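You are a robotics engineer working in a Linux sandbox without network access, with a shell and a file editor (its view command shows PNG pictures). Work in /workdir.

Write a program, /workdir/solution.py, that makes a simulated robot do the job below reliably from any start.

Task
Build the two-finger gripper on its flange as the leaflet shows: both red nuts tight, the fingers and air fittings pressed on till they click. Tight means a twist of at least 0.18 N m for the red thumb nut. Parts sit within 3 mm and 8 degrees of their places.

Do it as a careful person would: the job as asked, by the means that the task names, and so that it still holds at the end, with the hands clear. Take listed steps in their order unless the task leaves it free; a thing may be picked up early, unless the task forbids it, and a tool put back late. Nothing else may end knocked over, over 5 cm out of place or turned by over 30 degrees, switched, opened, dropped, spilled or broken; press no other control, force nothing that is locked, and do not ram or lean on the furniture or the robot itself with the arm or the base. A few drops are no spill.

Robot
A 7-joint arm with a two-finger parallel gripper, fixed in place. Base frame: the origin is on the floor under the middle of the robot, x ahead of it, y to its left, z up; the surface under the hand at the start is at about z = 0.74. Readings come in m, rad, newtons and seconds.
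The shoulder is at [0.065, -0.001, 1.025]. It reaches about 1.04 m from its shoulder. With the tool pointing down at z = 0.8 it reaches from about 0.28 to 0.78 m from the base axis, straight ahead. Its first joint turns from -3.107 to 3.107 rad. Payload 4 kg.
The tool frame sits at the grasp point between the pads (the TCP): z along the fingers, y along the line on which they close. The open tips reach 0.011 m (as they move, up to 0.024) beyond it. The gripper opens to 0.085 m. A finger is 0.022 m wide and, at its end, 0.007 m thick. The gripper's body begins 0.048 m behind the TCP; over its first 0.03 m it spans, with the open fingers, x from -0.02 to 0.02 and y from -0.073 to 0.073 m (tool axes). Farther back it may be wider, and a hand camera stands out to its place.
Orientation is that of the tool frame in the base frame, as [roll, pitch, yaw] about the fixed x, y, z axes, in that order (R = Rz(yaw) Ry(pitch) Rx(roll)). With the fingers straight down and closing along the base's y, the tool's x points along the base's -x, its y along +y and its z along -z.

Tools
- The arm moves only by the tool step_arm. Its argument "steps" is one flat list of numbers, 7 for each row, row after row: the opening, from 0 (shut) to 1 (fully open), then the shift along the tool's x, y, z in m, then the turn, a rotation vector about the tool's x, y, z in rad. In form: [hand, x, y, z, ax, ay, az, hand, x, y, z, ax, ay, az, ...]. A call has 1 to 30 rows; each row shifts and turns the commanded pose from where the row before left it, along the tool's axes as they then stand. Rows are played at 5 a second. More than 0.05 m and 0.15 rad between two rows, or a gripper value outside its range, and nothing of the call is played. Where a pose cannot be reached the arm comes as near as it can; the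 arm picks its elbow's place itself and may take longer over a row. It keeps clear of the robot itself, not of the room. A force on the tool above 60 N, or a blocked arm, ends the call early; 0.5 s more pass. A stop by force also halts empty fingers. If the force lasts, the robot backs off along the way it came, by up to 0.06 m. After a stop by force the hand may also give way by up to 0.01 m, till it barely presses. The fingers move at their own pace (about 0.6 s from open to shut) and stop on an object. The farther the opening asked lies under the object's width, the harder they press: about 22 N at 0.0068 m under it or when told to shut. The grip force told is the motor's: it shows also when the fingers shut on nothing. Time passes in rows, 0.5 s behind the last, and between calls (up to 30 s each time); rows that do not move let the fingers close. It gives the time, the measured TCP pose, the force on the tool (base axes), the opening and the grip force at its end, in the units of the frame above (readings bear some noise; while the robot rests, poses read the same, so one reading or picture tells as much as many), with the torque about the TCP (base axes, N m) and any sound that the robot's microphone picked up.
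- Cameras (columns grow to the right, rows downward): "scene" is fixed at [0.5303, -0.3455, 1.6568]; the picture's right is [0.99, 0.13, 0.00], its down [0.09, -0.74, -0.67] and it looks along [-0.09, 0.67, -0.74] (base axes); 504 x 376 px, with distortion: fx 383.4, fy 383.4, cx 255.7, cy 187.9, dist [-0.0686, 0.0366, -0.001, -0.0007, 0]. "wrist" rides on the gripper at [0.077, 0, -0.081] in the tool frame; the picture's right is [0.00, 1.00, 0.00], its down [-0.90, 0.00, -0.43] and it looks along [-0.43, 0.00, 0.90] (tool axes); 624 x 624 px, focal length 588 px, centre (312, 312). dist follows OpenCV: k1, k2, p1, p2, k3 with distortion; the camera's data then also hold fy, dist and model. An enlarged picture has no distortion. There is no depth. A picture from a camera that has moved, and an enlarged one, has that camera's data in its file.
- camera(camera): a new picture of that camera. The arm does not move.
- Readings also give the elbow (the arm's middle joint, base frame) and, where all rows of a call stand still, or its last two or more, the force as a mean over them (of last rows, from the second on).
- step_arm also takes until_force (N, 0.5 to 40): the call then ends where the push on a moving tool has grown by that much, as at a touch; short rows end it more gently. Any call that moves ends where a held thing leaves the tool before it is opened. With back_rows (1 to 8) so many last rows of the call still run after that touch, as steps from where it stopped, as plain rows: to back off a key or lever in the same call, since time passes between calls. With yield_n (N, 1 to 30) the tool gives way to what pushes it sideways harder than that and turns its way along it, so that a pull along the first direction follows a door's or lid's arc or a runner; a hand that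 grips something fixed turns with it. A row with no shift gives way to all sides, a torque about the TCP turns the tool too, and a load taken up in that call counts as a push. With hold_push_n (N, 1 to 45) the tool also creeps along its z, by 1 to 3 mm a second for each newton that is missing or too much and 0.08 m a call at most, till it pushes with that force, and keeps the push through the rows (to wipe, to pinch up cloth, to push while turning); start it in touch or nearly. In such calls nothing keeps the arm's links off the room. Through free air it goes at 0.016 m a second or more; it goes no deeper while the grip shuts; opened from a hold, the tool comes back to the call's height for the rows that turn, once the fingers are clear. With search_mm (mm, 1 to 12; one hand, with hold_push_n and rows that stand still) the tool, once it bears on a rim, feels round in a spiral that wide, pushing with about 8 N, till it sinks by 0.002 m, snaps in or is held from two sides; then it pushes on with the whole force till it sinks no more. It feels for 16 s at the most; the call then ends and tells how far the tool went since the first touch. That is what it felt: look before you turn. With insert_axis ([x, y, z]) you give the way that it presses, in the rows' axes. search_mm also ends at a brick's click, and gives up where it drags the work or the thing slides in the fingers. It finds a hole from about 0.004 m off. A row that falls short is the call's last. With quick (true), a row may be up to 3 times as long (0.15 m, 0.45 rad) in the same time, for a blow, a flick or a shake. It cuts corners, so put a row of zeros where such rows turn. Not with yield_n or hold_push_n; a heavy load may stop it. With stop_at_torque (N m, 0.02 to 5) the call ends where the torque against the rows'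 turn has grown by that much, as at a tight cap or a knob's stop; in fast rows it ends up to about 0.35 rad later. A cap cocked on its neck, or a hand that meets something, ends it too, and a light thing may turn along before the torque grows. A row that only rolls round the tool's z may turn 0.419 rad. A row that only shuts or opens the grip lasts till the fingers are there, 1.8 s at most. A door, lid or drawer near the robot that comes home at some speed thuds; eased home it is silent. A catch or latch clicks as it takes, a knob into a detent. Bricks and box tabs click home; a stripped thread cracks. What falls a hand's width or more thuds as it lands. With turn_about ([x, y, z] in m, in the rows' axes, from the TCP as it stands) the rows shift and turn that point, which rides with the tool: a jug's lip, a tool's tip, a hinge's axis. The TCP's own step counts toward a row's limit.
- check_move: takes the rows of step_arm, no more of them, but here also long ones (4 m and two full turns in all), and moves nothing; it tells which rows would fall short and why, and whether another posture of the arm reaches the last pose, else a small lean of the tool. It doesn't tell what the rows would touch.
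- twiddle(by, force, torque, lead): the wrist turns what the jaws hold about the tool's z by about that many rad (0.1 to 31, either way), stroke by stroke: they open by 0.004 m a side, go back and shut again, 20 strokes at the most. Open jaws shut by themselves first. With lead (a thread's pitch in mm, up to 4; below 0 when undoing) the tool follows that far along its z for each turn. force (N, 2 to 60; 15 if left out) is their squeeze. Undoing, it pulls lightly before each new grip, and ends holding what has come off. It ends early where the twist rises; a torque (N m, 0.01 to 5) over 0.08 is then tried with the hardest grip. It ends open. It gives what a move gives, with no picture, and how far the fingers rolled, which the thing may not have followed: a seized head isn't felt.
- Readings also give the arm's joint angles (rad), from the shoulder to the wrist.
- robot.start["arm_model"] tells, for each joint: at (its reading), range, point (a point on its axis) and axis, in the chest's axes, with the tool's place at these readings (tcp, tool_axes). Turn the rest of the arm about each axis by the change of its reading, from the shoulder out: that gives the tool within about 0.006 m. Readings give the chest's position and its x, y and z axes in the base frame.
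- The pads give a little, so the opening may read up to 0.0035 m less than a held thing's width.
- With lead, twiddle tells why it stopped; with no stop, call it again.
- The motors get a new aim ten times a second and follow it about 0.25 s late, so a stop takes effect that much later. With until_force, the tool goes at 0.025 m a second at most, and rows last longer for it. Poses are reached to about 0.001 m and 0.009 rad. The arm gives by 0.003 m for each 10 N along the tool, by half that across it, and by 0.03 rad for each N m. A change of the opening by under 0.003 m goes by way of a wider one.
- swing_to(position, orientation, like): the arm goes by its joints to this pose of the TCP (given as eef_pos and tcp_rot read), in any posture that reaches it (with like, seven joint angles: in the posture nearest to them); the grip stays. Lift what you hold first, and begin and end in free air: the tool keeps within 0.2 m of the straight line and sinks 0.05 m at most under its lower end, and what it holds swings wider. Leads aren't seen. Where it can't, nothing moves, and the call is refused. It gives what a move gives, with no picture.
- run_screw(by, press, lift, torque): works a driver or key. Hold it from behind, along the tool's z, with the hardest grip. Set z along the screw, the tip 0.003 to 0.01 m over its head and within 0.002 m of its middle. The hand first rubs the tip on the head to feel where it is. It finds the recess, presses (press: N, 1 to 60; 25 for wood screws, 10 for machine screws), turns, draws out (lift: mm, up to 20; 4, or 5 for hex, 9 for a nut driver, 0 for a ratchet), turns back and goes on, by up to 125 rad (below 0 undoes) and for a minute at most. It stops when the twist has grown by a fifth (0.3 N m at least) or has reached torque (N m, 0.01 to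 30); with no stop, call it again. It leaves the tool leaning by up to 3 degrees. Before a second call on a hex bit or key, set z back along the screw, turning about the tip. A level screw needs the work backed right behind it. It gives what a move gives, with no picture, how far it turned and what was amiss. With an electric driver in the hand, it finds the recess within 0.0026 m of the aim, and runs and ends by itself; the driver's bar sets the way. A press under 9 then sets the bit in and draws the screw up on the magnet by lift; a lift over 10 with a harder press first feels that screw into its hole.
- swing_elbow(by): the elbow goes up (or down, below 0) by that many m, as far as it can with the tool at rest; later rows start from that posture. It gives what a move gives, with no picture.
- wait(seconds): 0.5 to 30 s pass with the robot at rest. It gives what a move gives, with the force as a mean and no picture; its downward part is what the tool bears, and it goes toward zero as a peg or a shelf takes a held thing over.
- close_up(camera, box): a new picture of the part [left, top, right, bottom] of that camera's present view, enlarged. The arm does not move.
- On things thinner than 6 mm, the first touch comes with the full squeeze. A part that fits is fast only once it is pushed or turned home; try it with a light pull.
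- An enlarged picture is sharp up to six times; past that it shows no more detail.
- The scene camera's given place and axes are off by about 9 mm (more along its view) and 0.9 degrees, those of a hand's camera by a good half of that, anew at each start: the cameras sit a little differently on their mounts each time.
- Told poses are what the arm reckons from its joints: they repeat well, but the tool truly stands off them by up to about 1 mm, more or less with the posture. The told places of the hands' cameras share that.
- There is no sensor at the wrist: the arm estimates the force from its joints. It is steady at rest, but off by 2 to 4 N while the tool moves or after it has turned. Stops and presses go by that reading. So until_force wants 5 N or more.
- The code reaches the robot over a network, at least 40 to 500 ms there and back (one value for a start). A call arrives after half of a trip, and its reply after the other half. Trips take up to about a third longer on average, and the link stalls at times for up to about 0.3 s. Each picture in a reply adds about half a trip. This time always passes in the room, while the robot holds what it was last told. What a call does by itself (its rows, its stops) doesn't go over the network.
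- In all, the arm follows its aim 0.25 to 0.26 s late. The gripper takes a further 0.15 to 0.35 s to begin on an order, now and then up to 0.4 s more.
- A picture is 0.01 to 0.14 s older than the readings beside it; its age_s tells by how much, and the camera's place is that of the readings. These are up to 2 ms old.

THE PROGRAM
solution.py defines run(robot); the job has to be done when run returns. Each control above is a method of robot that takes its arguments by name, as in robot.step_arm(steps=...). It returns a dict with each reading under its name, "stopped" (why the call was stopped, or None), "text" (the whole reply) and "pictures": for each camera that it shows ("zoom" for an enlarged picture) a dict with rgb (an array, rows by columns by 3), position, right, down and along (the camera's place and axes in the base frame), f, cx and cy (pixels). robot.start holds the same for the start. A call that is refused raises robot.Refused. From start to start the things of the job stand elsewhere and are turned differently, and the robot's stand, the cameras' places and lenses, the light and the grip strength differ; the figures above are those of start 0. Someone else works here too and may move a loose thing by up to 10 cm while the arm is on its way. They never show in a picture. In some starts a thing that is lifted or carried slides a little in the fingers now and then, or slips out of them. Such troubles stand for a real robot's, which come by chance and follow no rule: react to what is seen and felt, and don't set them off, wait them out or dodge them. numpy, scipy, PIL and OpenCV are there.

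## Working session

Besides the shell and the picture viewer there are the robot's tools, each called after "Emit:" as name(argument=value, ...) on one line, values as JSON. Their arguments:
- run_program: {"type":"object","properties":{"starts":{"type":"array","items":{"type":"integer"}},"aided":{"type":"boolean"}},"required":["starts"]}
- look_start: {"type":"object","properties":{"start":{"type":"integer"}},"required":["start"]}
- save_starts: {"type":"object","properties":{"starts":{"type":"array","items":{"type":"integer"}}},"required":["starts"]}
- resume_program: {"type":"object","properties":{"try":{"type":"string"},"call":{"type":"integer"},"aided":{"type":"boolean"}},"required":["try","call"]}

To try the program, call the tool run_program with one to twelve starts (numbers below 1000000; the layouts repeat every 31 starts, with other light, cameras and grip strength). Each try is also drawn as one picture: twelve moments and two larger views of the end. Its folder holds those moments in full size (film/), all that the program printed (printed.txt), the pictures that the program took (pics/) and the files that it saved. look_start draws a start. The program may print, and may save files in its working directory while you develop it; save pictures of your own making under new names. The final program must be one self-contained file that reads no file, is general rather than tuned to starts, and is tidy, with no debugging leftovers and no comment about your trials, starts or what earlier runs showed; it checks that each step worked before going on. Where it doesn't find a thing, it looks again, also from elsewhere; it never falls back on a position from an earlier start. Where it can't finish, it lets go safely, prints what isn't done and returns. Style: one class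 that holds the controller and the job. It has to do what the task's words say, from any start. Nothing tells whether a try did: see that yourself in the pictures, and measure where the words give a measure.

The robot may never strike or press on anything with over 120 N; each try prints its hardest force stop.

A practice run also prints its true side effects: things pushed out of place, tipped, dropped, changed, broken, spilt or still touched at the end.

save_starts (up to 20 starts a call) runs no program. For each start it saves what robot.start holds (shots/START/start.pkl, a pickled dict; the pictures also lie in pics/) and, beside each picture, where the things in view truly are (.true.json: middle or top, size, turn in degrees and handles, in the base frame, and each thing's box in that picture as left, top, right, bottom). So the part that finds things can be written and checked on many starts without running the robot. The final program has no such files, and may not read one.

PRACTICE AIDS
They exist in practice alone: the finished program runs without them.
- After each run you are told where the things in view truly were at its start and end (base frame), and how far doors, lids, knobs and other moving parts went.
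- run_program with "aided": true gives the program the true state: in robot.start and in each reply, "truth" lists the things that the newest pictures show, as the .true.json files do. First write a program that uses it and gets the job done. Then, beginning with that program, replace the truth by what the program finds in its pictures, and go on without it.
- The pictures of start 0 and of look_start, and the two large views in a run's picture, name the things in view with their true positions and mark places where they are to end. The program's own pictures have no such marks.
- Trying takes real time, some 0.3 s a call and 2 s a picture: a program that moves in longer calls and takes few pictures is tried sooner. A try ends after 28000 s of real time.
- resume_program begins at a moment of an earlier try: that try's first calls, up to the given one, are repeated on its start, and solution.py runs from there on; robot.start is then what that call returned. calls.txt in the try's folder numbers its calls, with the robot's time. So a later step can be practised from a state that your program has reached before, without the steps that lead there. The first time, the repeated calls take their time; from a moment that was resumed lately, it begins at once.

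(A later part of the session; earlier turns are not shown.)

Emit:
run_program(starts=[16,17,18,19,20,21,22,23,24,25,26,27])

```text
start 16: the program ran to its end; ended at 1109 s after 429 calls; force stops 0; side effects: none; picture: runs/044_start16/film.png
truly, at the start (base frame, m): gripper housing middle [0.409, 0.577, 0.749], turned -22.0 degrees; brass pinion middle [0.798, 0.235, 0.746], turned -72.0 degrees; gripper cover middle [0.659, 0.221, 0.744], turned -142.0 degrees; toothed rack middle [0.458, 0.252, 0.755], turned -164.0 degrees; dowel pin middle [0.485, 0.449, 0.75], turned -177.0 degrees; finger tip middle [0.518, 0.177, 0.749], turned -146.0 degrees; toothed rack middle [0.566, 0.492, 0.755], turned -134.0 degrees; dowel pin middle [0.495, 0.499, 0.75], turned 4.0 degrees; finger tip middle [0.662, -0.02, 0.749], turned -14.0 degrees; jaw sensor middle [0.196, 0.416, 0.757], turned 79.0 degrees; snap-on finger middle [0.714, 0.057, 0.764], turned 155.0 degrees; red thumb nut middle [0.425, 0.189, 0.747], turned 97.0 degrees; air fitting middle [0.41, 0.281, 0.754], turned 42.0 degrees; snap-on finger middle [0.504, 0.109, 0.764], turned -61.0 degrees; red thumb nut middle [0.758, 0.143, 0.747], turned -147.0 degrees; air fitting middle [0.386, 0.309, 0.754], turned -148.0 degrees
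truly, at the end (base frame, m): gripper housing middle [0.532, 0.32, 0.765], turned -45.0 degrees; gripper cover middle [0.542, 0.33, 0.778], turned 135.0 degrees; toothed rack middle [0.527, 0.321, 0.777], turned 135.0 degrees; dowel pin middle [0.512, 0.36, 0.772], turned 173.0 degrees; finger tip middle [0.525, 0.348, 0.83], turned -134.0 degrees; toothed rack middle [0.557, 0.338, 0.777], turned -45.0 degrees; dowel pin middle [0.572, 0.3, 0.772], turned -8.0 degrees; finger tip middle [0.56, 0.313, 0.83], turned 46.0 degrees; jaw sensor middle [0.511, 0.3, 0.779], turned 65.0 degrees; snap-on finger middle [0.518, 0.341, 0.807], turned 135.0 degrees; red thumb nut middle [0.494, 0.378, 0.789], turned 67.0 degrees; air fitting middle [0.487, 0.323, 0.781], turned 75.0 degrees; snap-on finger middle [0.566, 0.319, 0.807], turned -45.0 degrees; red thumb nut middle [0.59, 0.282, 0.789], turned -174.0 degrees; air fitting middle [0.536, 0.275, 0.781], turned -105.0 degrees; parts block middle [0.291, 0.412, 0.747], turned -45.0 degrees

start 17: the program ran to its end; ended at 1253 s after 542 calls; force stops 0; side effects: none; picture: runs/044_start17/film.png
truly, at the start (base frame, m): gripper housing middle [0.387, 0.559, 0.749], turned -42.0 degrees; brass pinion middle [0.835, 0.141, 0.746], turned -103.0 degrees; gripper cover middle [0.782, 0.27, 0.744], turned 131.0 degrees; toothed rack middle [0.422, 0.411, 0.755], turned -107.0 degrees; dowel pin middle [0.578, 0.531, 0.75], turned -60.0 degrees; finger tip middle [0.665, 0.372, 0.749], turned -112.0 degrees; toothed rack middle [0.57, 0.467, 0.755], turned 62.0 degrees; dowel pin middle [0.393, 0.267, 0.75], turned -114.0 degrees; finger tip middle [0.715, 0.177, 0.749], turned 13.0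 degrees; jaw sensor middle [0.642, 0.442, 0.757], turned 83.0 degrees; snap-on finger middle [0.693, 0.058, 0.764], turned 37.0 degrees; red thumb nut middle [0.456, 0.242, 0.747], turned 1.0 degrees; air fitting middle [0.581, 0.408, 0.747], turned 136.0 degrees; snap-on finger middle [0.519, 0.169, 0.764], turned 27.0 degrees; red thumb nut middle [0.741, 0.013, 0.747], turned -24.0 degrees; air fitting middle [0.242, 0.381, 0.754], turned -179.0 degrees
truly, at the end (base frame, m): gripper housing middle [0.533, 0.321, 0.765], turned -45.0 degrees; gripper cover middle [0.543, 0.331, 0.778], turned 135.0 degrees; toothed rack middle [0.527, 0.323, 0.777], turned 135.0 degrees; dowel pin middle [0.513, 0.36, 0.772], turned -74.0 degrees; finger tip middle [0.525, 0.349, 0.83], turned -135.0 degrees; toothed rack middle [0.56, 0.338, 0.777], turned -45.0 degrees; dowel pin middle [0.572, 0.301, 0.772], turned -117.0 degrees; finger tip middle [0.563, 0.312, 0.83], turned 46.0 degrees; jaw sensor middle [0.512, 0.301, 0.779], turned 96.0 degrees; snap-on finger middle [0.518, 0.342, 0.807], turned 135.0 degrees; red thumb nut middle [0.59, 0.282, 0.789], turned -33.0 degrees; air fitting middle [0.488, 0.324, 0.781], turned 75.0 degrees; snap-on finger middle [0.569, 0.318, 0.807], turned -45.0 degrees; red thumb nut middle [0.494, 0.378, 0.789], turned -26.0 degrees; air fitting middle [0.536, 0.276, 0.781], turned -165.0 degrees; parts block middle [0.291, 0.412, 0.747], turned -45.0 degrees
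Step 2, pinion: the fingers did not close on it
Step 15, fitting: it was not found

start 18: the program ran to its end; ended at 1300 s after 572 calls; force stops 0; side effects: none; picture: runs/044_start18/film.png
truly, at the start (base frame, m): gripper housing middle [0.46, 0.65, 0.749], turned 125.0 degrees; brass pinion middle [0.466, 0.262, 0.746], turned -91.0 degrees; gripper cover middle [0.656, 0.459, 0.744], turned 162.0 degrees; toothed rack middle [0.395, 0.551, 0.755], turned 81.0 degrees; dowel pin middle [0.46, 0.534, 0.75], turned 27.0 degrees; finger tip middle [0.653, 0.208, 0.749], turned 146.0 degrees; toothed rack middle [0.31, 0.654, 0.755], turned -139.0 degrees; dowel pin middle [0.273, 0.434, 0.75], turned -72.0 degrees; finger tip middle [0.69, 0.264, 0.749], turned 35.0 degrees; jaw sensor middle [0.542, 0.514, 0.757], turned -79.0 degrees; snap-on finger middle [0.744, 0.227, 0.764], turned -2.0 degrees; red thumb nut middle [0.815, 0.21, 0.747], turned 119.0 degrees; air fitting middle [0.507, 0.302, 0.754], turned 161.0 degrees; snap-on finger middle [0.755, 0.367, 0.764], turned -153.0 degrees; red thumb nut middle [0.435, 0.309, 0.747], turned 92.0 degrees; air fitting middle [0.396, 0.445, 0.754], turned 66.0 degrees
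truly, at the end (base frame, m): gripper housing middle [0.533, 0.392, 0.765], turned -45.0 degrees; gripper cover middle [0.543, 0.401, 0.778], turned -45.0 degrees; toothed rack middle [0.559, 0.409, 0.777], turned -45.0 degrees; dowel pin middle [0.513, 0.431, 0.772], turned -57.0 degrees; finger tip middle [0.525, 0.42, 0.83], turned 134.0 degrees; toothed rack middle [0.527, 0.394, 0.777], turned 135.0 degrees; dowel pin middle [0.572, 0.372, 0.772], turned -103.0 degrees; finger tip middle [0.561, 0.383, 0.83], turned 45.0 degrees; jaw sensor middle [0.512, 0.371, 0.779], turned -74.0 degrees; snap-on finger middle [0.568, 0.389, 0.807], turned -45.0 degrees; red thumb nut middle [0.494, 0.449, 0.789], turned 137.0 degrees; air fitting middle [0.488, 0.395, 0.781], turned -165.0 degrees; snap-on finger middle [0.518, 0.413, 0.807], turned 135.0 degrees; red thumb nut middle [0.59, 0.353, 0.789], turned 57.0 degrees; air fitting middle [0.536, 0.347, 0.781], turned 75.0 degrees; parts block middle [0.291, 0.482, 0.747], turned -45.0 degrees
Step 1, housing: the fingers met something on their way down
Step 6, dowel: it slipped out of the fingers

start 19: the program ran to its end; ended at 1226 s after 528 calls; force stops 0; side effects: none; picture: runs/044_start19/film.png
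truly, at the start (base frame, m): gripper housing middle [0.338, 0.55, 0.749], turned -35.0 degrees; brass pinion middle [0.653, 0.352, 0.746], turned -179.0 degrees; gripper cover middle [0.753, 0.213, 0.744], turned -19.0 degrees; toothed rack middle [0.306, 0.265, 0.755], turned -80.0 degrees; dowel pin middle [0.25, 0.448, 0.75], turned 86.0 degrees; finger tip middle [0.542, 0.493, 0.749], turned 83.0 degrees; toothed rack middle [0.183, 0.35, 0.755], turned -8.0 degrees; dowel pin middle [0.274, 0.353, 0.75], turned 125.0 degrees; finger tip middle [0.384, 0.266, 0.749], turned -23.0 degrees; jaw sensor middle [0.534, 0.436, 0.757], turned 114.0 degrees; snap-on finger middle [0.496, 0.235, 0.764], turned -67.0 degrees; red thumb nut middle [0.587, 0.065, 0.747], turned 50.0 degrees; air fitting middle [0.318, 0.439, 0.754], turned 116.0 degrees; snap-on finger middle [0.49, 0.474, 0.764], turned -165.0 degrees; red thumb nut middle [0.589, 0.156, 0.747], turned 25.0 degrees; air fitting middle [0.144, 0.416, 0.754], turned 20.0 degrees
truly, at the end (base frame, m): gripper housing middle [0.427, 0.356, 0.765], turned -45.0 degrees; gripper cover middle [0.436, 0.366, 0.778], turned 135.0 degrees; toothed rack middle [0.452, 0.375, 0.777], turned -45.0 degrees; dowel pin middle [0.467, 0.336, 0.772], turned 50.0 degrees; finger tip middle [0.419, 0.384, 0.83], turned 136.0 degrees; toothed rack middle [0.421, 0.358, 0.777], turned 135.0 degrees; dowel pin middle [0.407, 0.395, 0.772], turned 116.0 degrees; finger tip middle [0.455, 0.348, 0.83], turned 46.0 degrees; jaw sensor middle [0.407, 0.336, 0.779], turned 119.0 degrees; snap-on finger middle [0.461, 0.355, 0.807], turned -44.0 degrees; red thumb nut middle [0.484, 0.317, 0.789], turned 33.0 degrees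; air fitting middle [0.431, 0.311, 0.781], turned 75.0 degrees; snap-on finger middle [0.412, 0.377, 0.807], turned 136.0 degrees; red thumb nut middle [0.388, 0.414, 0.789], turned 11.0 degrees; air fitting middle [0.382, 0.359, 0.781], turned 15.0 degrees; parts block middle [0.185, 0.447, 0.747], turned -45.0 degrees
Step 4, rack: it was not found
Step 7, cover: stopped in row 4: the held thing left the tool; the commanded pose is now the measured one
Step 7, cover: it is not where it was seen

start 20: the program ran to its end; ended at 1067 s after 474 calls; force stops 0; side effects: none; picture: runs/044_start20/film.png
truly, at the start (base frame, m): gripper housing middle [0.247, 0.651, 0.749], turned -43.0 degrees; brass pinion middle [0.448, 0.48, 0.746], turned 87.0 degrees; gripper cover middle [0.558, 0.371, 0.744], turned -63.0 degrees; toothed rack middle [0.326, 0.7, 0.755], turned -170.0 degrees; dowel pin middle [0.338, 0.258, 0.75], turned 166.0 degrees; finger tip middle [0.459, 0.591, 0.749], turned 127.0 degrees; toothed rack middle [0.282, 0.355, 0.755], turned -176.0 degrees; dowel pin middle [0.214, 0.49, 0.75], turned -162.0 degrees; finger tip middle [0.651, 0.219, 0.749], turned 53.0 degrees; jaw sensor middle [0.38, 0.283, 0.757], turned -70.0 degrees; snap-on finger middle [0.701, 0.383, 0.764], turned 4.0 degrees; red thumb nut middle [0.25, 0.533, 0.747], turned 92.0 degrees; air fitting middle [0.215, 0.584, 0.754], turned 55.0 degrees; snap-on finger middle [0.285, 0.274, 0.764], turned -87.0 degrees; red thumb nut middle [0.339, 0.314, 0.747], turned -147.0 degrees; air fitting middle [0.408, 0.547, 0.754], turned 47.0 degrees
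truly, at the end (base frame, m): gripper housing middle [0.356, 0.427, 0.765], turned -45.0 degrees; gripper cover middle [0.366, 0.436, 0.778], turned -45.0 degrees; toothed rack middle [0.351, 0.428, 0.777], turned 135.0 degrees; dowel pin middle [0.336, 0.466, 0.772], turned -166.0 degrees; finger tip middle [0.348, 0.455, 0.83], turned 45.0 degrees; toothed rack middle [0.382, 0.444, 0.777], turned -45.0 degrees; dowel pin middle [0.396, 0.407, 0.772], turned 172.0 degrees; finger tip middle [0.385, 0.418, 0.83], turned 45.0 degrees; jaw sensor middle [0.336, 0.406, 0.779], turned -61.0 degrees; snap-on finger middle [0.341, 0.448, 0.807], turned 136.0 degrees; red thumb nut middle [0.317, 0.484, 0.789], turned 48.0 degrees; air fitting middle [0.36, 0.382, 0.781], turned 15.0 degrees; snap-on finger middle [0.391, 0.425, 0.807], turned -45.0 degrees; red thumb nut middle [0.414, 0.388, 0.789], turned -179.0 degrees; air fitting middle [0.311, 0.43, 0.781], turned 15.0 degrees; parts block middle [0.115, 0.518, 0.747], turned -45.0 degrees
Step 2, pinion: the fingers did not close on it

start 21: the program ran to its end; ended at 1104 s after 448 calls; force stops 0; side effects: none; picture: runs/044_start21/film.png
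truly, at the start (base frame, m): gripper housing middle [0.31, 0.605, 0.749], turned -156.0 degrees; brass pinion middle [0.613, 0.156, 0.746], turned -123.0 degrees; gripper cover middle [0.531, 0.265, 0.744], turned -140.0 degrees; toothed rack middle [0.13, 0.603, 0.755], turned -108.0 degrees; dowel pin middle [0.188, 0.538, 0.75], turned -136.0 degrees; finger tip middle [0.643, 0.106, 0.749], turned 87.0 degrees; toothed rack middle [0.34, 0.326, 0.755], turned 135.0 degrees; dowel pin middle [0.074, 0.461, 0.75], turned -180.0 degrees; finger tip middle [0.334, 0.27, 0.749], turned 34.0 degrees; jaw sensor middle [0.287, 0.353, 0.757], turned 152.0 degrees; snap-on finger middle [0.614, 0.392, 0.764], turned -172.0 degrees; red thumb nut middle [0.228, 0.495, 0.747], turned -140.0 degrees; air fitting middle [0.285, 0.737, 0.754], turned 17.0 degrees; snap-on finger middle [0.767, 0.249, 0.764], turned -99.0 degrees; red thumb nut middle [0.373, 0.197, 0.747], turned 31.0 degrees; air fitting middle [0.298, 0.29, 0.754], turned 33.0 degrees
truly, at the end (base frame, m): gripper housing middle [0.392, 0.391, 0.765], turned -45.0 degrees; gripper cover middle [0.401, 0.401, 0.778], turned -45.0 degrees; toothed rack middle [0.417, 0.408, 0.777], turned -45.0 degrees; dowel pin middle [0.372, 0.431, 0.772], turned -168.0 degrees; finger tip middle [0.383, 0.42, 0.83], turned 135.0 degrees; toothed rack middle [0.385, 0.394, 0.777], turned 134.0 degrees; dowel pin middle [0.431, 0.371, 0.772], turned 146.0 degrees; finger tip middle [0.419, 0.383, 0.83], turned 45.0 degrees; jaw sensor middle [0.371, 0.371, 0.779], turned 142.0 degrees; snap-on finger middle [0.426, 0.389, 0.807], turned -46.0 degrees; red thumb nut middle [0.353, 0.449, 0.789], turned 166.0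 degrees; air fitting middle [0.347, 0.395, 0.781], turned -45.0 degrees; snap-on finger middle [0.376, 0.413, 0.807], turned 135.0 degrees; red thumb nut middle [0.449, 0.353, 0.789], turned 17.0 degrees; air fitting middle [0.395, 0.346, 0.781], turned 14.0 degrees; parts block middle [0.15, 0.482, 0.747], turned -45.0 degrees

start 22: the program ran to its end; ended at 1282 s after 471 calls; force stops 0; side effects: none; picture: runs/044_start22/film.png
truly, at the start (base frame, m): gripper housing middle [0.273, 0.633, 0.749], turned -131.0 degrees; brass pinion middle [0.552, 0.183, 0.746], turned -65.0 degrees; gripper cover middle [0.766, 0.284, 0.744], turned -149.0 degrees; toothed rack middle [0.338, 0.337, 0.755], turned 130.0 degrees; dowel pin middle [0.374, 0.236, 0.75], turned -29.0 degrees; finger tip middle [0.556, 0.405, 0.749], turned 146.0 degrees; toothed rack middle [0.583, 0.467, 0.755], turned 69.0 degrees; dowel pin middle [0.374, 0.489, 0.75], turned -126.0 degrees; finger tip middle [0.439, 0.291, 0.749], turned 159.0 degrees; jaw sensor middle [0.307, 0.522, 0.757], turned -22.0 degrees; snap-on finger middle [0.581, 0.309, 0.764], turned -58.0 degrees; red thumb nut middle [0.711, 0.044, 0.747], turned -84.0 degrees; air fitting middle [0.392, 0.274, 0.754], turned -163.0 degrees; snap-on finger middle [0.451, 0.189, 0.764], turned -3.0 degrees; red thumb nut middle [0.644, 0.167, 0.747], turned -1.0 degrees; air fitting middle [0.488, 0.53, 0.754], turned 78.0 degrees
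truly, at the end (base frame, m): gripper housing middle [0.462, 0.391, 0.765], turned -45.0 degrees; gripper cover middle [0.471, 0.401, 0.778], turned -45.0 degrees; toothed rack middle [0.488, 0.408, 0.777], turned -45.0 degrees; dowel pin middle [0.442, 0.431, 0.772], turned -12.0 degrees; finger tip middle [0.453, 0.42, 0.83], turned 135.0 degrees; toothed rack middle [0.455, 0.394, 0.777], turned 135.0 degrees; dowel pin middle [0.501, 0.371, 0.772], turned -154.0 degrees; finger tip middle [0.49, 0.383, 0.83], turned -136.0 degrees; jaw sensor middle [0.441, 0.371, 0.779], turned -35.0 degrees; snap-on finger middle [0.497, 0.389, 0.807], turned -45.0 degrees; red thumb nut middle [0.424, 0.449, 0.789], turned -76.0 degrees; air fitting middle [0.417, 0.395, 0.781], turned -165.0 degrees; snap-on finger middle [0.446, 0.413, 0.807], turned 135.0 degrees; red thumb nut middle [0.52, 0.353, 0.789], turned -31.0 degrees; air fitting middle [0.465, 0.347, 0.781], turned 75.0 degrees; parts block middle [0.221, 0.482, 0.747], turned -45.0 degrees
Step 2, pinion: the fingers did not close on it

start 23: the program ran to its end; ended at 1311 s after 585 calls; force stops 0; side effects: none; picture: runs/044_start23/film.png
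truly, at the start (base frame, m): gripper housing middle [0.299, 0.531, 0.749], turned 86.0 degrees; brass pinion middle [0.488, 0.069, 0.746], turned 49.0 degrees; gripper cover middle [0.661, 0.126, 0.744], turned -122.0 degrees; toothed rack middle [0.116, 0.592, 0.755], turned 175.0 degrees; dowel pin middle [0.193, 0.461, 0.75], turned 63.0 degrees; finger tip middle [0.314, 0.264, 0.749], turned -117.0 degrees; toothed rack middle [0.241, 0.279, 0.755], turned -52.0 degrees; dowel pin middle [0.349, 0.247, 0.75], turned -79.0 degrees; finger tip middle [0.434, 0.428, 0.749], turned 86.0 degrees; jaw sensor middle [0.022, 0.463, 0.757], turned -161.0 degrees; snap-on finger middle [0.525, 0.173, 0.764], turned 2.0 degrees; red thumb nut middle [0.557, 0.306, 0.747], turned -111.0 degrees; air fitting middle [0.234, 0.682, 0.754], turned -6.0 degrees; snap-on finger middle [0.515, 0.261, 0.764], turned 26.0 degrees; red thumb nut middle [0.603, 0.223, 0.747], turned 44.0 degrees; air fitting middle [0.467, 0.223, 0.754], turned -126.0 degrees
truly, at the end (base frame, m): gripper housing middle [0.356, 0.356, 0.765], turned -45.0 degrees; gripper cover middle [0.366, 0.365, 0.778], turned 135.0 degrees; toothed rack middle [0.351, 0.357, 0.777], turned 135.0 degrees; dowel pin middle [0.396, 0.335, 0.772], turned 37.0 degrees; finger tip middle [0.348, 0.384, 0.83], turned -46.0 degrees; toothed rack middle [0.382, 0.373, 0.777], turned -45.0 degrees; dowel pin middle [0.336, 0.395, 0.772], turned -56.0 degrees; finger tip middle [0.384, 0.346, 0.83], turned 45.0 degrees; jaw sensor middle [0.335, 0.335, 0.779], turned 177.0 degrees; snap-on finger middle [0.391, 0.353, 0.807], turned -45.0 degrees; red thumb nut middle [0.414, 0.317, 0.789], turned -133.0 degrees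; air fitting middle [0.359, 0.311, 0.781], turned -45.0 degrees; snap-on finger middle [0.342, 0.377, 0.807], turned 135.0 degrees; red thumb nut middle [0.317, 0.414, 0.789], turned 42.0 degrees; air fitting middle [0.311, 0.359, 0.781], turned -105.0 degrees; parts block middle [0.115, 0.447, 0.747], turned -45.0 degrees
Step 11, finger: stopped in row 6: the held thing left the tool; the commanded pose is now the measured one
Step 14, fitting: it has slid too far in the fingers
Step 16, sensor: stopped in row 7: the held thing left the tool; the commanded pose is now the measured one

start 24: the program ran to its end; ended at 1169 s after 532 calls; force stops 0; side effects: none; picture: runs/044_start24/film.png
truly, at the start (base frame, m): gripper housing middle [0.444, 0.592, 0.749], turned -33.0 degrees; brass pinion middle [0.635, 0.212, 0.746], turned 162.0 degrees; gripper cover middle [0.858, 0.393, 0.744], turned -158.0 degrees; toothed rack middle [0.356, 0.369, 0.755], turned 37.0 degrees; dowel pin middle [0.338, 0.671, 0.75], turned 25.0 degrees; finger tip middle [0.493, 0.308, 0.749], turned -10.0 degrees; toothed rack middle [0.224, 0.65, 0.755], turned -141.0 degrees; dowel pin middle [0.338, 0.523, 0.75], turned -169.0 degrees; finger tip middle [0.56, 0.208, 0.749], turned 171.0 degrees; jaw sensor middle [0.644, 0.463, 0.757], turned -63.0 degrees; snap-on finger middle [0.706, 0.166, 0.764], turned 162.0 degrees; red thumb nut middle [0.649, 0.359, 0.747], turned -172.0 degrees; air fitting middle [0.551, 0.524, 0.747], turned 152.0 degrees; snap-on finger middle [0.528, 0.259, 0.764], turned -14.0 degrees; red thumb nut middle [0.607, 0.329, 0.747], turned -17.0 degrees; air fitting middle [0.574, 0.516, 0.754], turned -33.0 degrees
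truly, at the end (base frame, m): gripper housing middle [0.498, 0.427, 0.765], turned -45.0 degrees; gripper cover middle [0.507, 0.436, 0.778], turned 135.0 degrees; toothed rack middle [0.523, 0.445, 0.777], turned -45.0 degrees; dowel pin middle [0.478, 0.466, 0.772], turned -10.0 degrees; finger tip middle [0.489, 0.455, 0.83], turned 45.0 degrees; toothed rack middle [0.491, 0.429, 0.777], turned 135.0 degrees; dowel pin middle [0.537, 0.407, 0.772], turned 154.0 degrees; finger tip middle [0.526, 0.419, 0.83], turned -135.0 degrees; jaw sensor middle [0.477, 0.406, 0.779], turned -55.0 degrees; snap-on finger middle [0.482, 0.448, 0.807], turned 135.0 degrees; red thumb nut middle [0.459, 0.484, 0.789], turned -176.0 degrees; air fitting middle [0.453, 0.43, 0.781], turned -45.0 degrees; snap-on finger middle [0.532, 0.425, 0.807], turned -45.0 degrees; red thumb nut middle [0.555, 0.388, 0.789], turned -52.0 degrees; air fitting middle [0.501, 0.382, 0.781], turned -46.0 degrees; parts block middle [0.256, 0.518, 0.747], turned -45.0 degrees
Step 15, fitting: it was not found

start 25: the program ran to its end; ended at 1410 s after 530 calls; force stops 0; side effects: none; picture: runs/044_start25/film.png
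truly, at the start (base frame, m): gripper housing middle [0.312, 0.665, 0.749], turned -38.0 degrees; brass pinion middle [0.73, 0.405, 0.746], turned -52.0 degrees; gripper cover middle [0.571, 0.493, 0.744], turned 118.0 degrees; toothed rack middle [0.301, 0.406, 0.755], turned -29.0 degrees; dowel pin middle [0.128, 0.507, 0.75], turned -108.0 degrees; finger tip middle [0.551, 0.302, 0.749], turned 93.0 degrees; toothed rack middle [0.174, 0.433, 0.755], turned -10.0 degrees; dowel pin middle [0.449, 0.567, 0.75], turned 103.0 degrees; finger tip middle [0.409, 0.257, 0.749], turned 87.0 degrees; jaw sensor middle [0.448, 0.63, 0.757], turned -20.0 degrees; snap-on finger middle [0.67, 0.199, 0.764], turned 97.0 degrees; red thumb nut middle [0.465, 0.22, 0.747], turned 160.0 degrees; air fitting middle [0.284, 0.34, 0.754], turned -82.0 degrees; snap-on finger middle [0.367, 0.323, 0.764], turned 165.0 degrees; red thumb nut middle [0.618, 0.224, 0.747], turned -122.0 degrees; air fitting middle [0.262, 0.504, 0.747], turned 40.0 degrees
truly, at the end (base frame, m): gripper housing middle [0.427, 0.427, 0.765], turned -45.0 degrees; gripper cover middle [0.436, 0.437, 0.778], turned -45.0 degrees; toothed rack middle [0.421, 0.429, 0.777], turned 135.0 degrees; dowel pin middle [0.466, 0.407, 0.772], turned -144.0 degrees; finger tip middle [0.456, 0.418, 0.83], turned 134.0 degrees; toothed rack middle [0.454, 0.444, 0.777], turned -45.0 degrees; dowel pin middle [0.407, 0.467, 0.772], turned 106.0 degrees; finger tip middle [0.418, 0.455, 0.83], turned 134.0 degrees; jaw sensor middle [0.407, 0.406, 0.779], turned 14.0 degrees; snap-on finger middle [0.463, 0.425, 0.807], turned -45.0 degrees; red thumb nut middle [0.484, 0.388, 0.789], turned 139.0 degrees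; air fitting middle [0.43, 0.382, 0.781], turned -105.0 degrees; snap-on finger middle [0.412, 0.449, 0.807], turned 135.0 degrees; red thumb nut middle [0.388, 0.484, 0.789], turned -137.0 degrees; air fitting middle [0.382, 0.43, 0.781], turned -45.0 degrees; parts block middle [0.185, 0.518, 0.747], turned -45.0 degrees
Step 11, finger: it was not found
Step 15, fitting: it was not found

start 26: the program ran to its end; ended at 1052 s after 450 calls; force stops 0; side effects: none; picture: runs/044_start26/film.png
truly, at the start (base frame, m): gripper housing middle [0.338, 0.632, 0.749], turned -137.0 degrees; brass pinion middle [0.624, 0.305, 0.746], turned -140.0 degrees; gripper cover middle [0.786, 0.321, 0.744], turned -173.0 degrees; toothed rack middle [0.476, 0.632, 0.755], turned -133.0 degrees; dowel pin middle [0.21, 0.503, 0.75], turned -158.0 degrees; finger tip middle [0.603, 0.137, 0.749], turned -37.0 degrees; toothed rack middle [0.26, 0.699, 0.755], turned -14.0 degrees; dowel pin middle [0.118, 0.628, 0.75], turned -63.0 degrees; finger tip middle [0.629, 0.541, 0.749], turned 29.0 degrees; jaw sensor middle [0.632, 0.359, 0.757], turned 31.0 degrees; snap-on finger middle [0.496, 0.223, 0.764], turned -24.0 degrees; red thumb nut middle [0.37, 0.353, 0.747], turned 60.0 degrees; air fitting middle [0.322, 0.476, 0.754], turned 34.0 degrees; snap-on finger middle [0.509, 0.294, 0.764], turned 10.0 degrees; red thumb nut middle [0.441, 0.341, 0.747], turned 123.0 degrees; air fitting middle [0.289, 0.409, 0.754], turned 166.0 degrees
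truly, at the end (base frame, m): gripper housing middle [0.462, 0.462, 0.765], turned -45.0 degrees; gripper cover middle [0.472, 0.472, 0.778], turned -45.0 degrees; toothed rack middle [0.488, 0.48, 0.777], turned -45.0 degrees; dowel pin middle [0.442, 0.502, 0.772], turned -179.0 degrees; finger tip middle [0.49, 0.454, 0.83], turned -45.0 degrees; toothed rack middle [0.456, 0.465, 0.777], turned 135.0 degrees; dowel pin middle [0.502, 0.442, 0.772], turned -102.0 degrees; finger tip middle [0.453, 0.49, 0.83], turned 46.0 degrees; jaw sensor middle [0.442, 0.441, 0.779], turned 45.0 degrees; snap-on finger middle [0.497, 0.461, 0.807], turned -45.0 degrees; red thumb nut middle [0.52, 0.424, 0.789], turned 21.0 degrees; air fitting middle [0.417, 0.465, 0.781], turned 75.0 degrees; snap-on finger middle [0.447, 0.484, 0.807], turned 135.0 degrees; red thumb nut middle [0.424, 0.52, 0.789], turned 81.0 degrees; air fitting middle [0.466, 0.417, 0.781], turned 135.0 degrees; parts block middle [0.221, 0.553, 0.747], turned -45.0 degrees

start 27: the program ran to its end; ended at 1132 s after 493 calls; force stops 0; side effects: none; picture: runs/044_start27/film.png
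truly, at the start (base frame, m): gripper housing middle [0.27, 0.637, 0.749], turned 120.0 degrees; brass pinion middle [0.463, 0.315, 0.746], turned 133.0 degrees; gripper cover middle [0.623, 0.119, 0.744], turned -156.0 degrees; toothed rack middle [0.146, 0.58, 0.755], turned 135.0 degrees; dowel pin middle [0.329, 0.334, 0.75], turned 47.0 degrees; finger tip middle [0.278, 0.378, 0.749], turned -132.0 degrees; toothed rack middle [0.401, 0.529, 0.755], turned 123.0 degrees; dowel pin middle [0.107, 0.448, 0.75], turned -11.0 degrees; finger tip middle [0.61, 0.384, 0.749], turned 99.0 degrees; jaw sensor middle [0.202, 0.583, 0.757], turned 142.0 degrees; snap-on finger middle [0.544, 0.486, 0.764], turned -17.0 degrees; red thumb nut middle [0.222, 0.385, 0.747], turned -145.0 degrees; air fitting middle [0.111, 0.65, 0.754], turned 127.0 degrees; snap-on finger middle [0.643, 0.331, 0.764], turned -2.0 degrees; red thumb nut middle [0.481, 0.495, 0.747], turned 26.0 degrees; air fitting middle [0.175, 0.374, 0.754], turned 156.0 degrees
truly, at the end (base frame, m): gripper housing middle [0.356, 0.427, 0.765], turned -45.0 degrees; gripper cover middle [0.366, 0.436, 0.778], turned -45.0 degrees; toothed rack middle [0.383, 0.444, 0.777], turned -45.0 degrees; dowel pin middle [0.395, 0.407, 0.772], turned 37.0 degrees; finger tip middle [0.348, 0.455, 0.83], turned 135.0 degrees; toothed rack middle [0.35, 0.429, 0.777], turned 135.0 degrees; dowel pin middle [0.336, 0.466, 0.772], turned -37.0 degrees; finger tip middle [0.385, 0.418, 0.83], turned 135.0 degrees; jaw sensor middle [0.335, 0.406, 0.779], turned 116.0 degrees; snap-on finger middle [0.391, 0.424, 0.807], turned -45.0 degrees; red thumb nut middle [0.317, 0.484, 0.789], turned -171.0 degrees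; air fitting middle [0.311, 0.43, 0.781], turned -105.0 degrees; snap-on finger middle [0.341, 0.449, 0.807], turned 135.0 degrees; red thumb nut middle [0.414, 0.388, 0.789], turned -6.0 degrees; air fitting middle [0.359, 0.382, 0.781], turned 135.0 degrees; parts block middle [0.115, 0.518, 0.747], turned -45.0 degrees
Step 2, pinion: it slipped out of the fingers
Step 4, rack: it slipped out of the fingers
```

```bash
cd /workdir/runs; ls 044_start17 | head -20; ls 044_start17/pics | wc -l; head -c 1500 044_start17/calls.txt; echo; grep -n -i "twiddle\|snap\|pop\|thud\|crack" 044_start17/calls.txt | cut -c1-260 | head -50
```

```text
calls.txt
film
film.png
pics
printed.txt
solution.py
342
1 0.8 s close_up
2 2.6 s step_arm
3 3.5 s swing_to
4 8.8 s step_arm
5 9.0 s camera
6 9.4 s close_up
7 9.6 s close_up
8 11.2 s step_arm
9 13.2 s step_arm
10 13.4 s camera
11 14.8 s step_arm
12 16.9 s step_arm
13 17.0 s camera
14 18.8 s step_arm
15 20.4 s step_arm
16 20.6 s camera
17 22.0 s step_arm
18 24.0 s step_arm
19 24.2 s camera
20 25.6 s step_arm
21 27.7 s step_arm
22 27.8 s camera
23 29.2 s step_arm
24 31.7 s step_arm
25 31.9 s camera
26 33.2 s step_arm
27 35.3 s step_arm
28 35.5 s camera
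29 36.9 s step_arm
30 39.0 s step_arm
31 39.2 s camera
32 40.6 s step_arm
33 42.8 s step_arm
34 43.0 s camera
35 44.4 s step_arm
36 46.7 s step_arm
37 46.9 s camera
38 48.2 s step_arm
39 50.5 s step_arm
40 50.7 s camera
41 52.1 s step_arm
42 54.4 s step_arm
43 54.6 s camera
44 71.0 s step_arm
45 73.7 s step_arm
46 73.8 s camera
47 75.3 s step_arm
48 78.8 s step_arm
49 79.0 s camera
50 82.4 s step_arm
51 84.6 s step_arm
52 86.4 s step_arm
53 88.0 s step_arm
54 89.5 s step_arm
55 92.8 s step_arm
56 93.0 s camera
57 95.2 s step_arm
58 101.8 s step_arm
59 104.5 s step_arm
60 106.9 s step_arm
61 107.7 s step_arm
62 110.0 s step_arm
63 111.6 s step_arm
64 111.8 s camera
65 113.4 s step_arm
66 116.5 s step_arm
67 116.7 s camera
68 117.3 s close_up
69 119.3 s step_arm
70 121.6 s step_arm
71 122.8 s step_arm
72 124.1 s step_arm
73 126.4 s step_arm
74 128.5 s step_arm
75 132.0 s step_arm
76 132.1 s camera
77 133.5 s step_arm
78 135.6 s step_arm
79 135.8 s camera
80 137.2 s step_arm
81 139.2 s st
258:258 494.4 s twiddle
260:260 567.8 s twiddle
262:262 617.3 s twiddle
264:264 631.1 s twiddle
285:285 726.0 s twiddle
287:287 799.9 s twiddle
289:289 849.6 s twiddle
291:291 862.9 s twiddle
```

View /workdir/runs/044_start19/film.png

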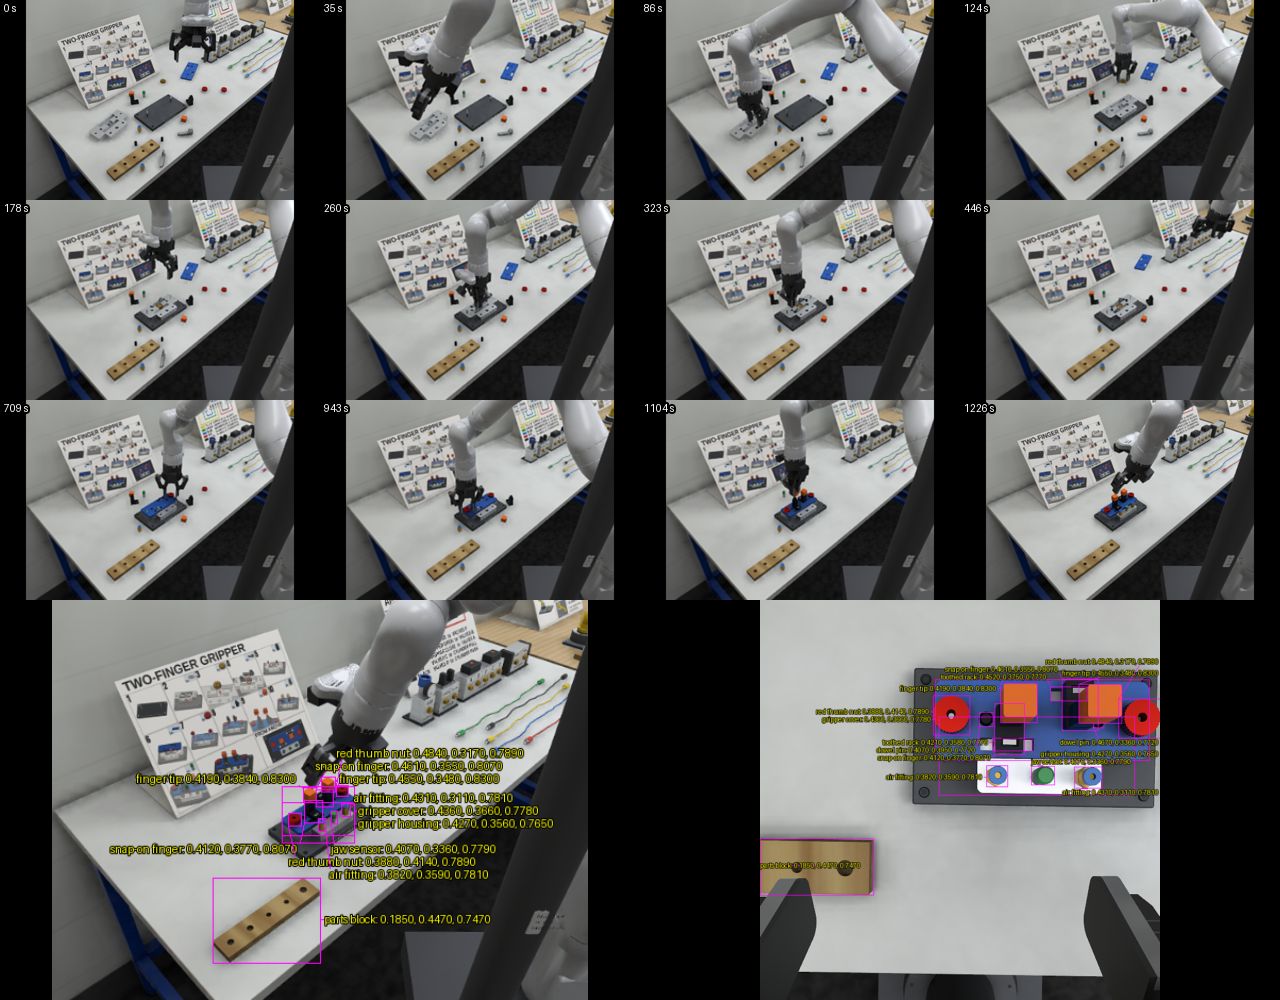

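```bash
mkdir -p /tmp/w; cd /tmp/w; cat > ends.txt <<'E'
16|h .532 .32 .765 -45|c .542 .33 .778 135|r .527 .321 .777 135|d .512 .36 .772 0|t .525 .348 .83 -134|r .557 .338 .777 -45|d .572 .3 .772 0|t .56 .313 .83 46|s .511 .3 .779 0|f .518 .341 .807 135|n .494 .378 .789 0|a .487 .323 .781 75|f .566 .319 .807 -45|n .59 .282 .789 0|a .536 .275 .781 -105|b .291 .412 .747 -45
17|h .533 .321 .765 -45|c .543 .331 .778 135|r .527 .323 .777 135|d .513 .36 .772 0|t .525 .349 .83 -135|r .56 .338 .777 -45|d .572 .301 .772 0|t .563 .312 .83 46|s .512 .301 .779 0|f .518 .342 .807 135|n .59 .282 .789 0|a .488 .324 .781 75|f .569 .318 .807 -45|n .494 .378 .789 0|a .536 .276 .781 -165|b .291 .412 .747 -45
18|h .533 .392 .765 -45|c .543 .401 .778 -45|r .559 .409 .777 -45|d .513 .431 .772 0|t .525 .42 .83 134|r .527 .394 .777 135|d .572 .372 .772 0|t .561 .383 .83 45|s .512 .371 .779 0|f .568 .389 .807 -45|n .494 .449 .789 0|a .488 .395 .781 -165|f .518 .413 .807 135|n .59 .353 .789 0|a .536 .347 .781 75|b .291 .482 .747 -45
19|h .427 .356 .765 -45|c .436 .366 .778 135|r .452 .375 .777 -45|d .467 .336 .772 0|t .419 .384 .83 136|r .421 .358 .777 135|d .407 .395 .772 0|t .455 .348 .83 46|s .407 .336 .779 0|f .461 .355 .807 -44|n .484 .317 .789 0|a .431 .311 .781 75|f .412 .377 .807 136|n .388 .414 .789 0|a .382 .359 .781 15|b .185 .447 .747 -45
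20|h .356 .427 .765 -45|c .366 .436 .778 -45|r .351 .428 .777 135|d .336 .466 .772 0|t .348 .455 .83 45|r .382 .444 .777 -45|d .396 .407 .772 0|t .385 .418 .83 45|s .336 .406 .779 0|f .341 .448 .807 136|n .317 .484 .789 0|a .36 .382 .781 15|f .391 .425 .807 -45|n .414 .388 .789 0|a .311 .43 .781 15|b .115 .518 .747 -45
21|h .392 .391 .765 -45|c .401 .401 .778 -45|r .417 .408 .777 -45|d .372 .431 .772 0|t .383 .42 .83 135|r .385 .394 .777 134|d .431 .371 .772 0|t .419 .383 .83 45|s .371 .371 .779 0|f .426 .389 .807 -46|n .353 .449 .789 0|a .347 .395 .781 -45|f .376 .413 .807 135|n .449 .353 .789 0|a .395 .346 .781 14|b .15 .482 .747 -45
22|h .462 .391 .765 -45|c .471 .401 .778 -45|r .488 .408 .777 -45|d .442 .431 .772 0|t .453 .42 .83 135|r .455 .394 .777 135|d .501 .371 .772 0|t .49 .383 .83 -136|s .441 .371 .779 0|f .497 .389 .807 -45|n .424 .449 .789 0|a .417 .395 .781 -165|f .446 .413 .807 135|n .52 .353 .789 0|a .465 .347 .781 75|b .221 .482 .747 -45
23|h .356 .356 .765 -45|c .366 .365 .778 135|r .351 .357 .777 135|d .396 .335 .772 0|t .348 .384 .83 -46|r .382 .373 .777 -45|d .336 .395 .772 0|t .384 .346 .83 45|s .335 .335 .779 0|f .391 .353 .807 -45|n .414 .317 .789 0|a .359 .311 .781 -45|f .342 .377 .807 135|n .317 .414 .789 0|a .311 .359 .781 -105|b .115 .447 .747 -45
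24|h .498 .427 .765 -45|c .507 .436 .778 135|r .523 .445 .777 -45|d .478 .466 .772 0|t .489 .455 .83 45|r .491 .429 .777 135|d .537 .407 .772 0|t .526 .419 .83 -135|s .477 .406 .779 0|f .482 .448 .807 135|n .459 .484 .789 0|a .453 .43 .781 -45|f .532 .425 .807 -45|n .555 .388 .789 0|a .501 .382 .781 -46|b .256 .518 .747 -45
25|h .427 .427 .765 -45|c .436 .437 .778 -45|r .421 .429 .777 135|d .466 .407 .772 0|t .456 .418 .83 134|r .454 .444 .777 -45|d .407 .467 .772 0|t .418 .455 .83 134|s .407 .406 .779 0|f .463 .425 .807 -45|n .484 .388 .789 0|a .43 .382 .781 -105|f .412 .449 .807 135|n .388 .484 .789 0|a .382 .43 .781 -45|b .185 .518 .747 -45
26|h .462 .462 .765 -45|c .472 .472 .778 -45|r .488 .48 .777 -45|d .442 .502 .772 0|t .49 .454 .83 -45|r .456 .465 .777 135|d .502 .442 .772 0|t .453 .49 .83 46|s .442 .441 .779 0|f .497 .461 .807 -45|n .52 .424 .789 0|a .417 .465 .781 75|f .447 .484 .807 135|n .424 .52 .789 0|a .466 .417 .781 135|b .221 .553 .747 -45
27|h .356 .427 .765 -45|c .366 .436 .778 -45|r .383 .444 .777 -45|d .395 .407 .772 0|t .348 .455 .83 135|r .35 .429 .777 135|d .336 .466 .772 0|t .385 .418 .83 135|s .335 .406 .779 0|f .391 .424 .807 -45|n .317 .484 .789 0|a .311 .43 .781 -105|f .341 .449 .807 135|n .414 .388 .789 0|a .359 .382 .781 135|b .115 .518 .747 -45
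E
cat > chk.py <<'E'
import numpy as np,sys
NOM={'h':([(0,-13.5)],765,360),'c':([(0,0)],778,180),'r':([(6,16.8),(-6,-16.8)],777,180),'d':([(42,0),(-42,0)],772,0),'t':([(26,0),(-26,0)],830,90),'s':([(0,-43)],779,0),'f':([(26,9.5),(-26,-9.5)],807,180),'n':([(68,0),(-68,0)],789,0),'a':([(34,-43),(-34,-43)],781,60)}
for line in open(sys.argv[1]):
    k,*it=line.strip().split('|');it=[(i.split()[0],np.array(i.split()[1:],float)*[1000,1000,1000,1]) for i in it]
    yaw=[v[3] for n,v in it if n=='h'][0];o=np.mean([v[:2] for n,v in it if n=='n'],0)
    c,s=np.cos(np.radians(yaw)),np.sin(np.radians(yaw));R=np.array([[c,s],[-s,c]]);out={};wa=0
    for n,v in it:
        if n=='b':continue
        p=R@(v[:2]-o);e=min(np.linalg.norm(np.r_[p-q,v[2]-NOM[n][1]]) for q in NOM[n][0]);out[n]=max(out.get(n,0),round(float(e),1))
        if NOM[n][2]: wa=max(wa,abs((v[3]-yaw+NOM[n][2]/2)%NOM[n][2]-NOM[n][2]/2))
    print(k,len(it)-1,out,'max turn',wa)
E
python chk.py ends.txt; cd /workdir/runs; for d in 044_*; do echo $d $(awk '/twiddle/{print $2-p} {p=$2}' $d/calls.txt | xargs); done
```

```text
16 15 {'h': 0.6, 'c': 0, 'r': 1.8, 'd': 0.4, 't': 1.4, 's': 0.7, 'f': 1.3, 'n': 0.1, 'a': 0.8} max turn 1.0
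17 15 {'h': 0.8, 'c': 1.4, 'r': 1.9, 'd': 0.8, 't': 2.6, 's': 1.5, 'f': 1.9, 'n': 0.1, 'a': 0.6} max turn 1.0
18 15 {'h': 0.8, 'c': 1.0, 'r': 1.3, 'd': 0.8, 't': 1.5, 's': 0.6, 'f': 1.2, 'n': 0.1, 'a': 0.6} max turn 1.0
19 15 {'h': 0.5, 'c': 0.5, 'r': 1.9, 'd': 1.3, 't': 1.4, 's': 1.7, 'f': 1.2, 'n': 0.4, 'a': 1.4} max turn 1.0
20 15 {'h': 0.5, 'c': 0.5, 'r': 1.7, 'd': 1.1, 't': 1.2, 's': 1.0, 'f': 0.8, 'n': 0.4, 'a': 1.0} max turn 1.0
21 15 {'h': 0.7, 'c': 0, 'r': 0.6, 'd': 0.8, 't': 0.7, 's': 0.6, 'f': 0.3, 'n': 0.1, 'a': 0.7} max turn 1.0
22 15 {'h': 0.6, 'c': 1.0, 'r': 1.1, 'd': 0.8, 't': 0.9, 's': 0.7, 'f': 1.0, 'n': 0.1, 'a': 0.8} max turn 1.0
23 15 {'h': 0.1, 'c': 0.7, 'r': 1.8, 'd': 1.1, 't': 1.1, 's': 0.1, 'f': 1.6, 'n': 0.6, 'a': 0.1} max turn 1.0
24 15 {'h': 0.8, 'c': 0, 'r': 1.4, 'd': 0.8, 't': 1.5, 's': 0.6, 'f': 0.7, 'n': 0.1, 'a': 0.6} max turn 1.0
25 15 {'h': 0.8, 'c': 1.0, 'r': 1.9, 'd': 1.5, 't': 1.7, 's': 1.5, 'f': 2.0, 'n': 0.1, 'a': 0.6} max turn 1.0
26 15 {'h': 0.6, 'c': 0, 'r': 0.6, 'd': 0.4, 't': 0.7, 's': 0.7, 'f': 0.7, 'n': 0.1, 'a': 0.8} max turn 1.0
27 15 {'h': 0.5, 'c': 0.5, 'r': 1.4, 'd': 0.7, 't': 1.2, 's': 0.4, 'f': 1.5, 'n': 0.4, 'a': 0.5} max turn 0
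044_start16 62.9 72.9 50 12.5 62.9 72.2 49.7 12.4
044_start17 62.7 72.1 48.7 13 62.8 72.7 48.9 12.4
044_start18 62.7 59.2 64.4 10 62.6 59.5 63.9 10
044_start19 62.8 72.1 49.7 12.2 63 72.6 48.9 26
044_start20 62.7 71.6 40.1 23.9 62.7 72 49.4 9.2
044_start21 63.2 72.1 41.4 19 63.1 71.5 50.3 12.5
044_start22 63 72.2 49.5 13.2 62.7 72.6 49.6 12.7
044_start23 63.8 59.6 53.3 12.7 63.3 72.9 39.6 12.6
044_start24 62.9 72.6 49.3 8.9 62.4 72.8 49.4 9.9
044_start25 63.4 72.6 50 12.1 63.7 60.2 63.7 12.6
044_start26 62.3 72.5 49.3 12.1 63.5 71.7 49.4 12.7
044_start27 64.1 59.2 53.2 12.3 62.8 72.2 48.7 26.9
```

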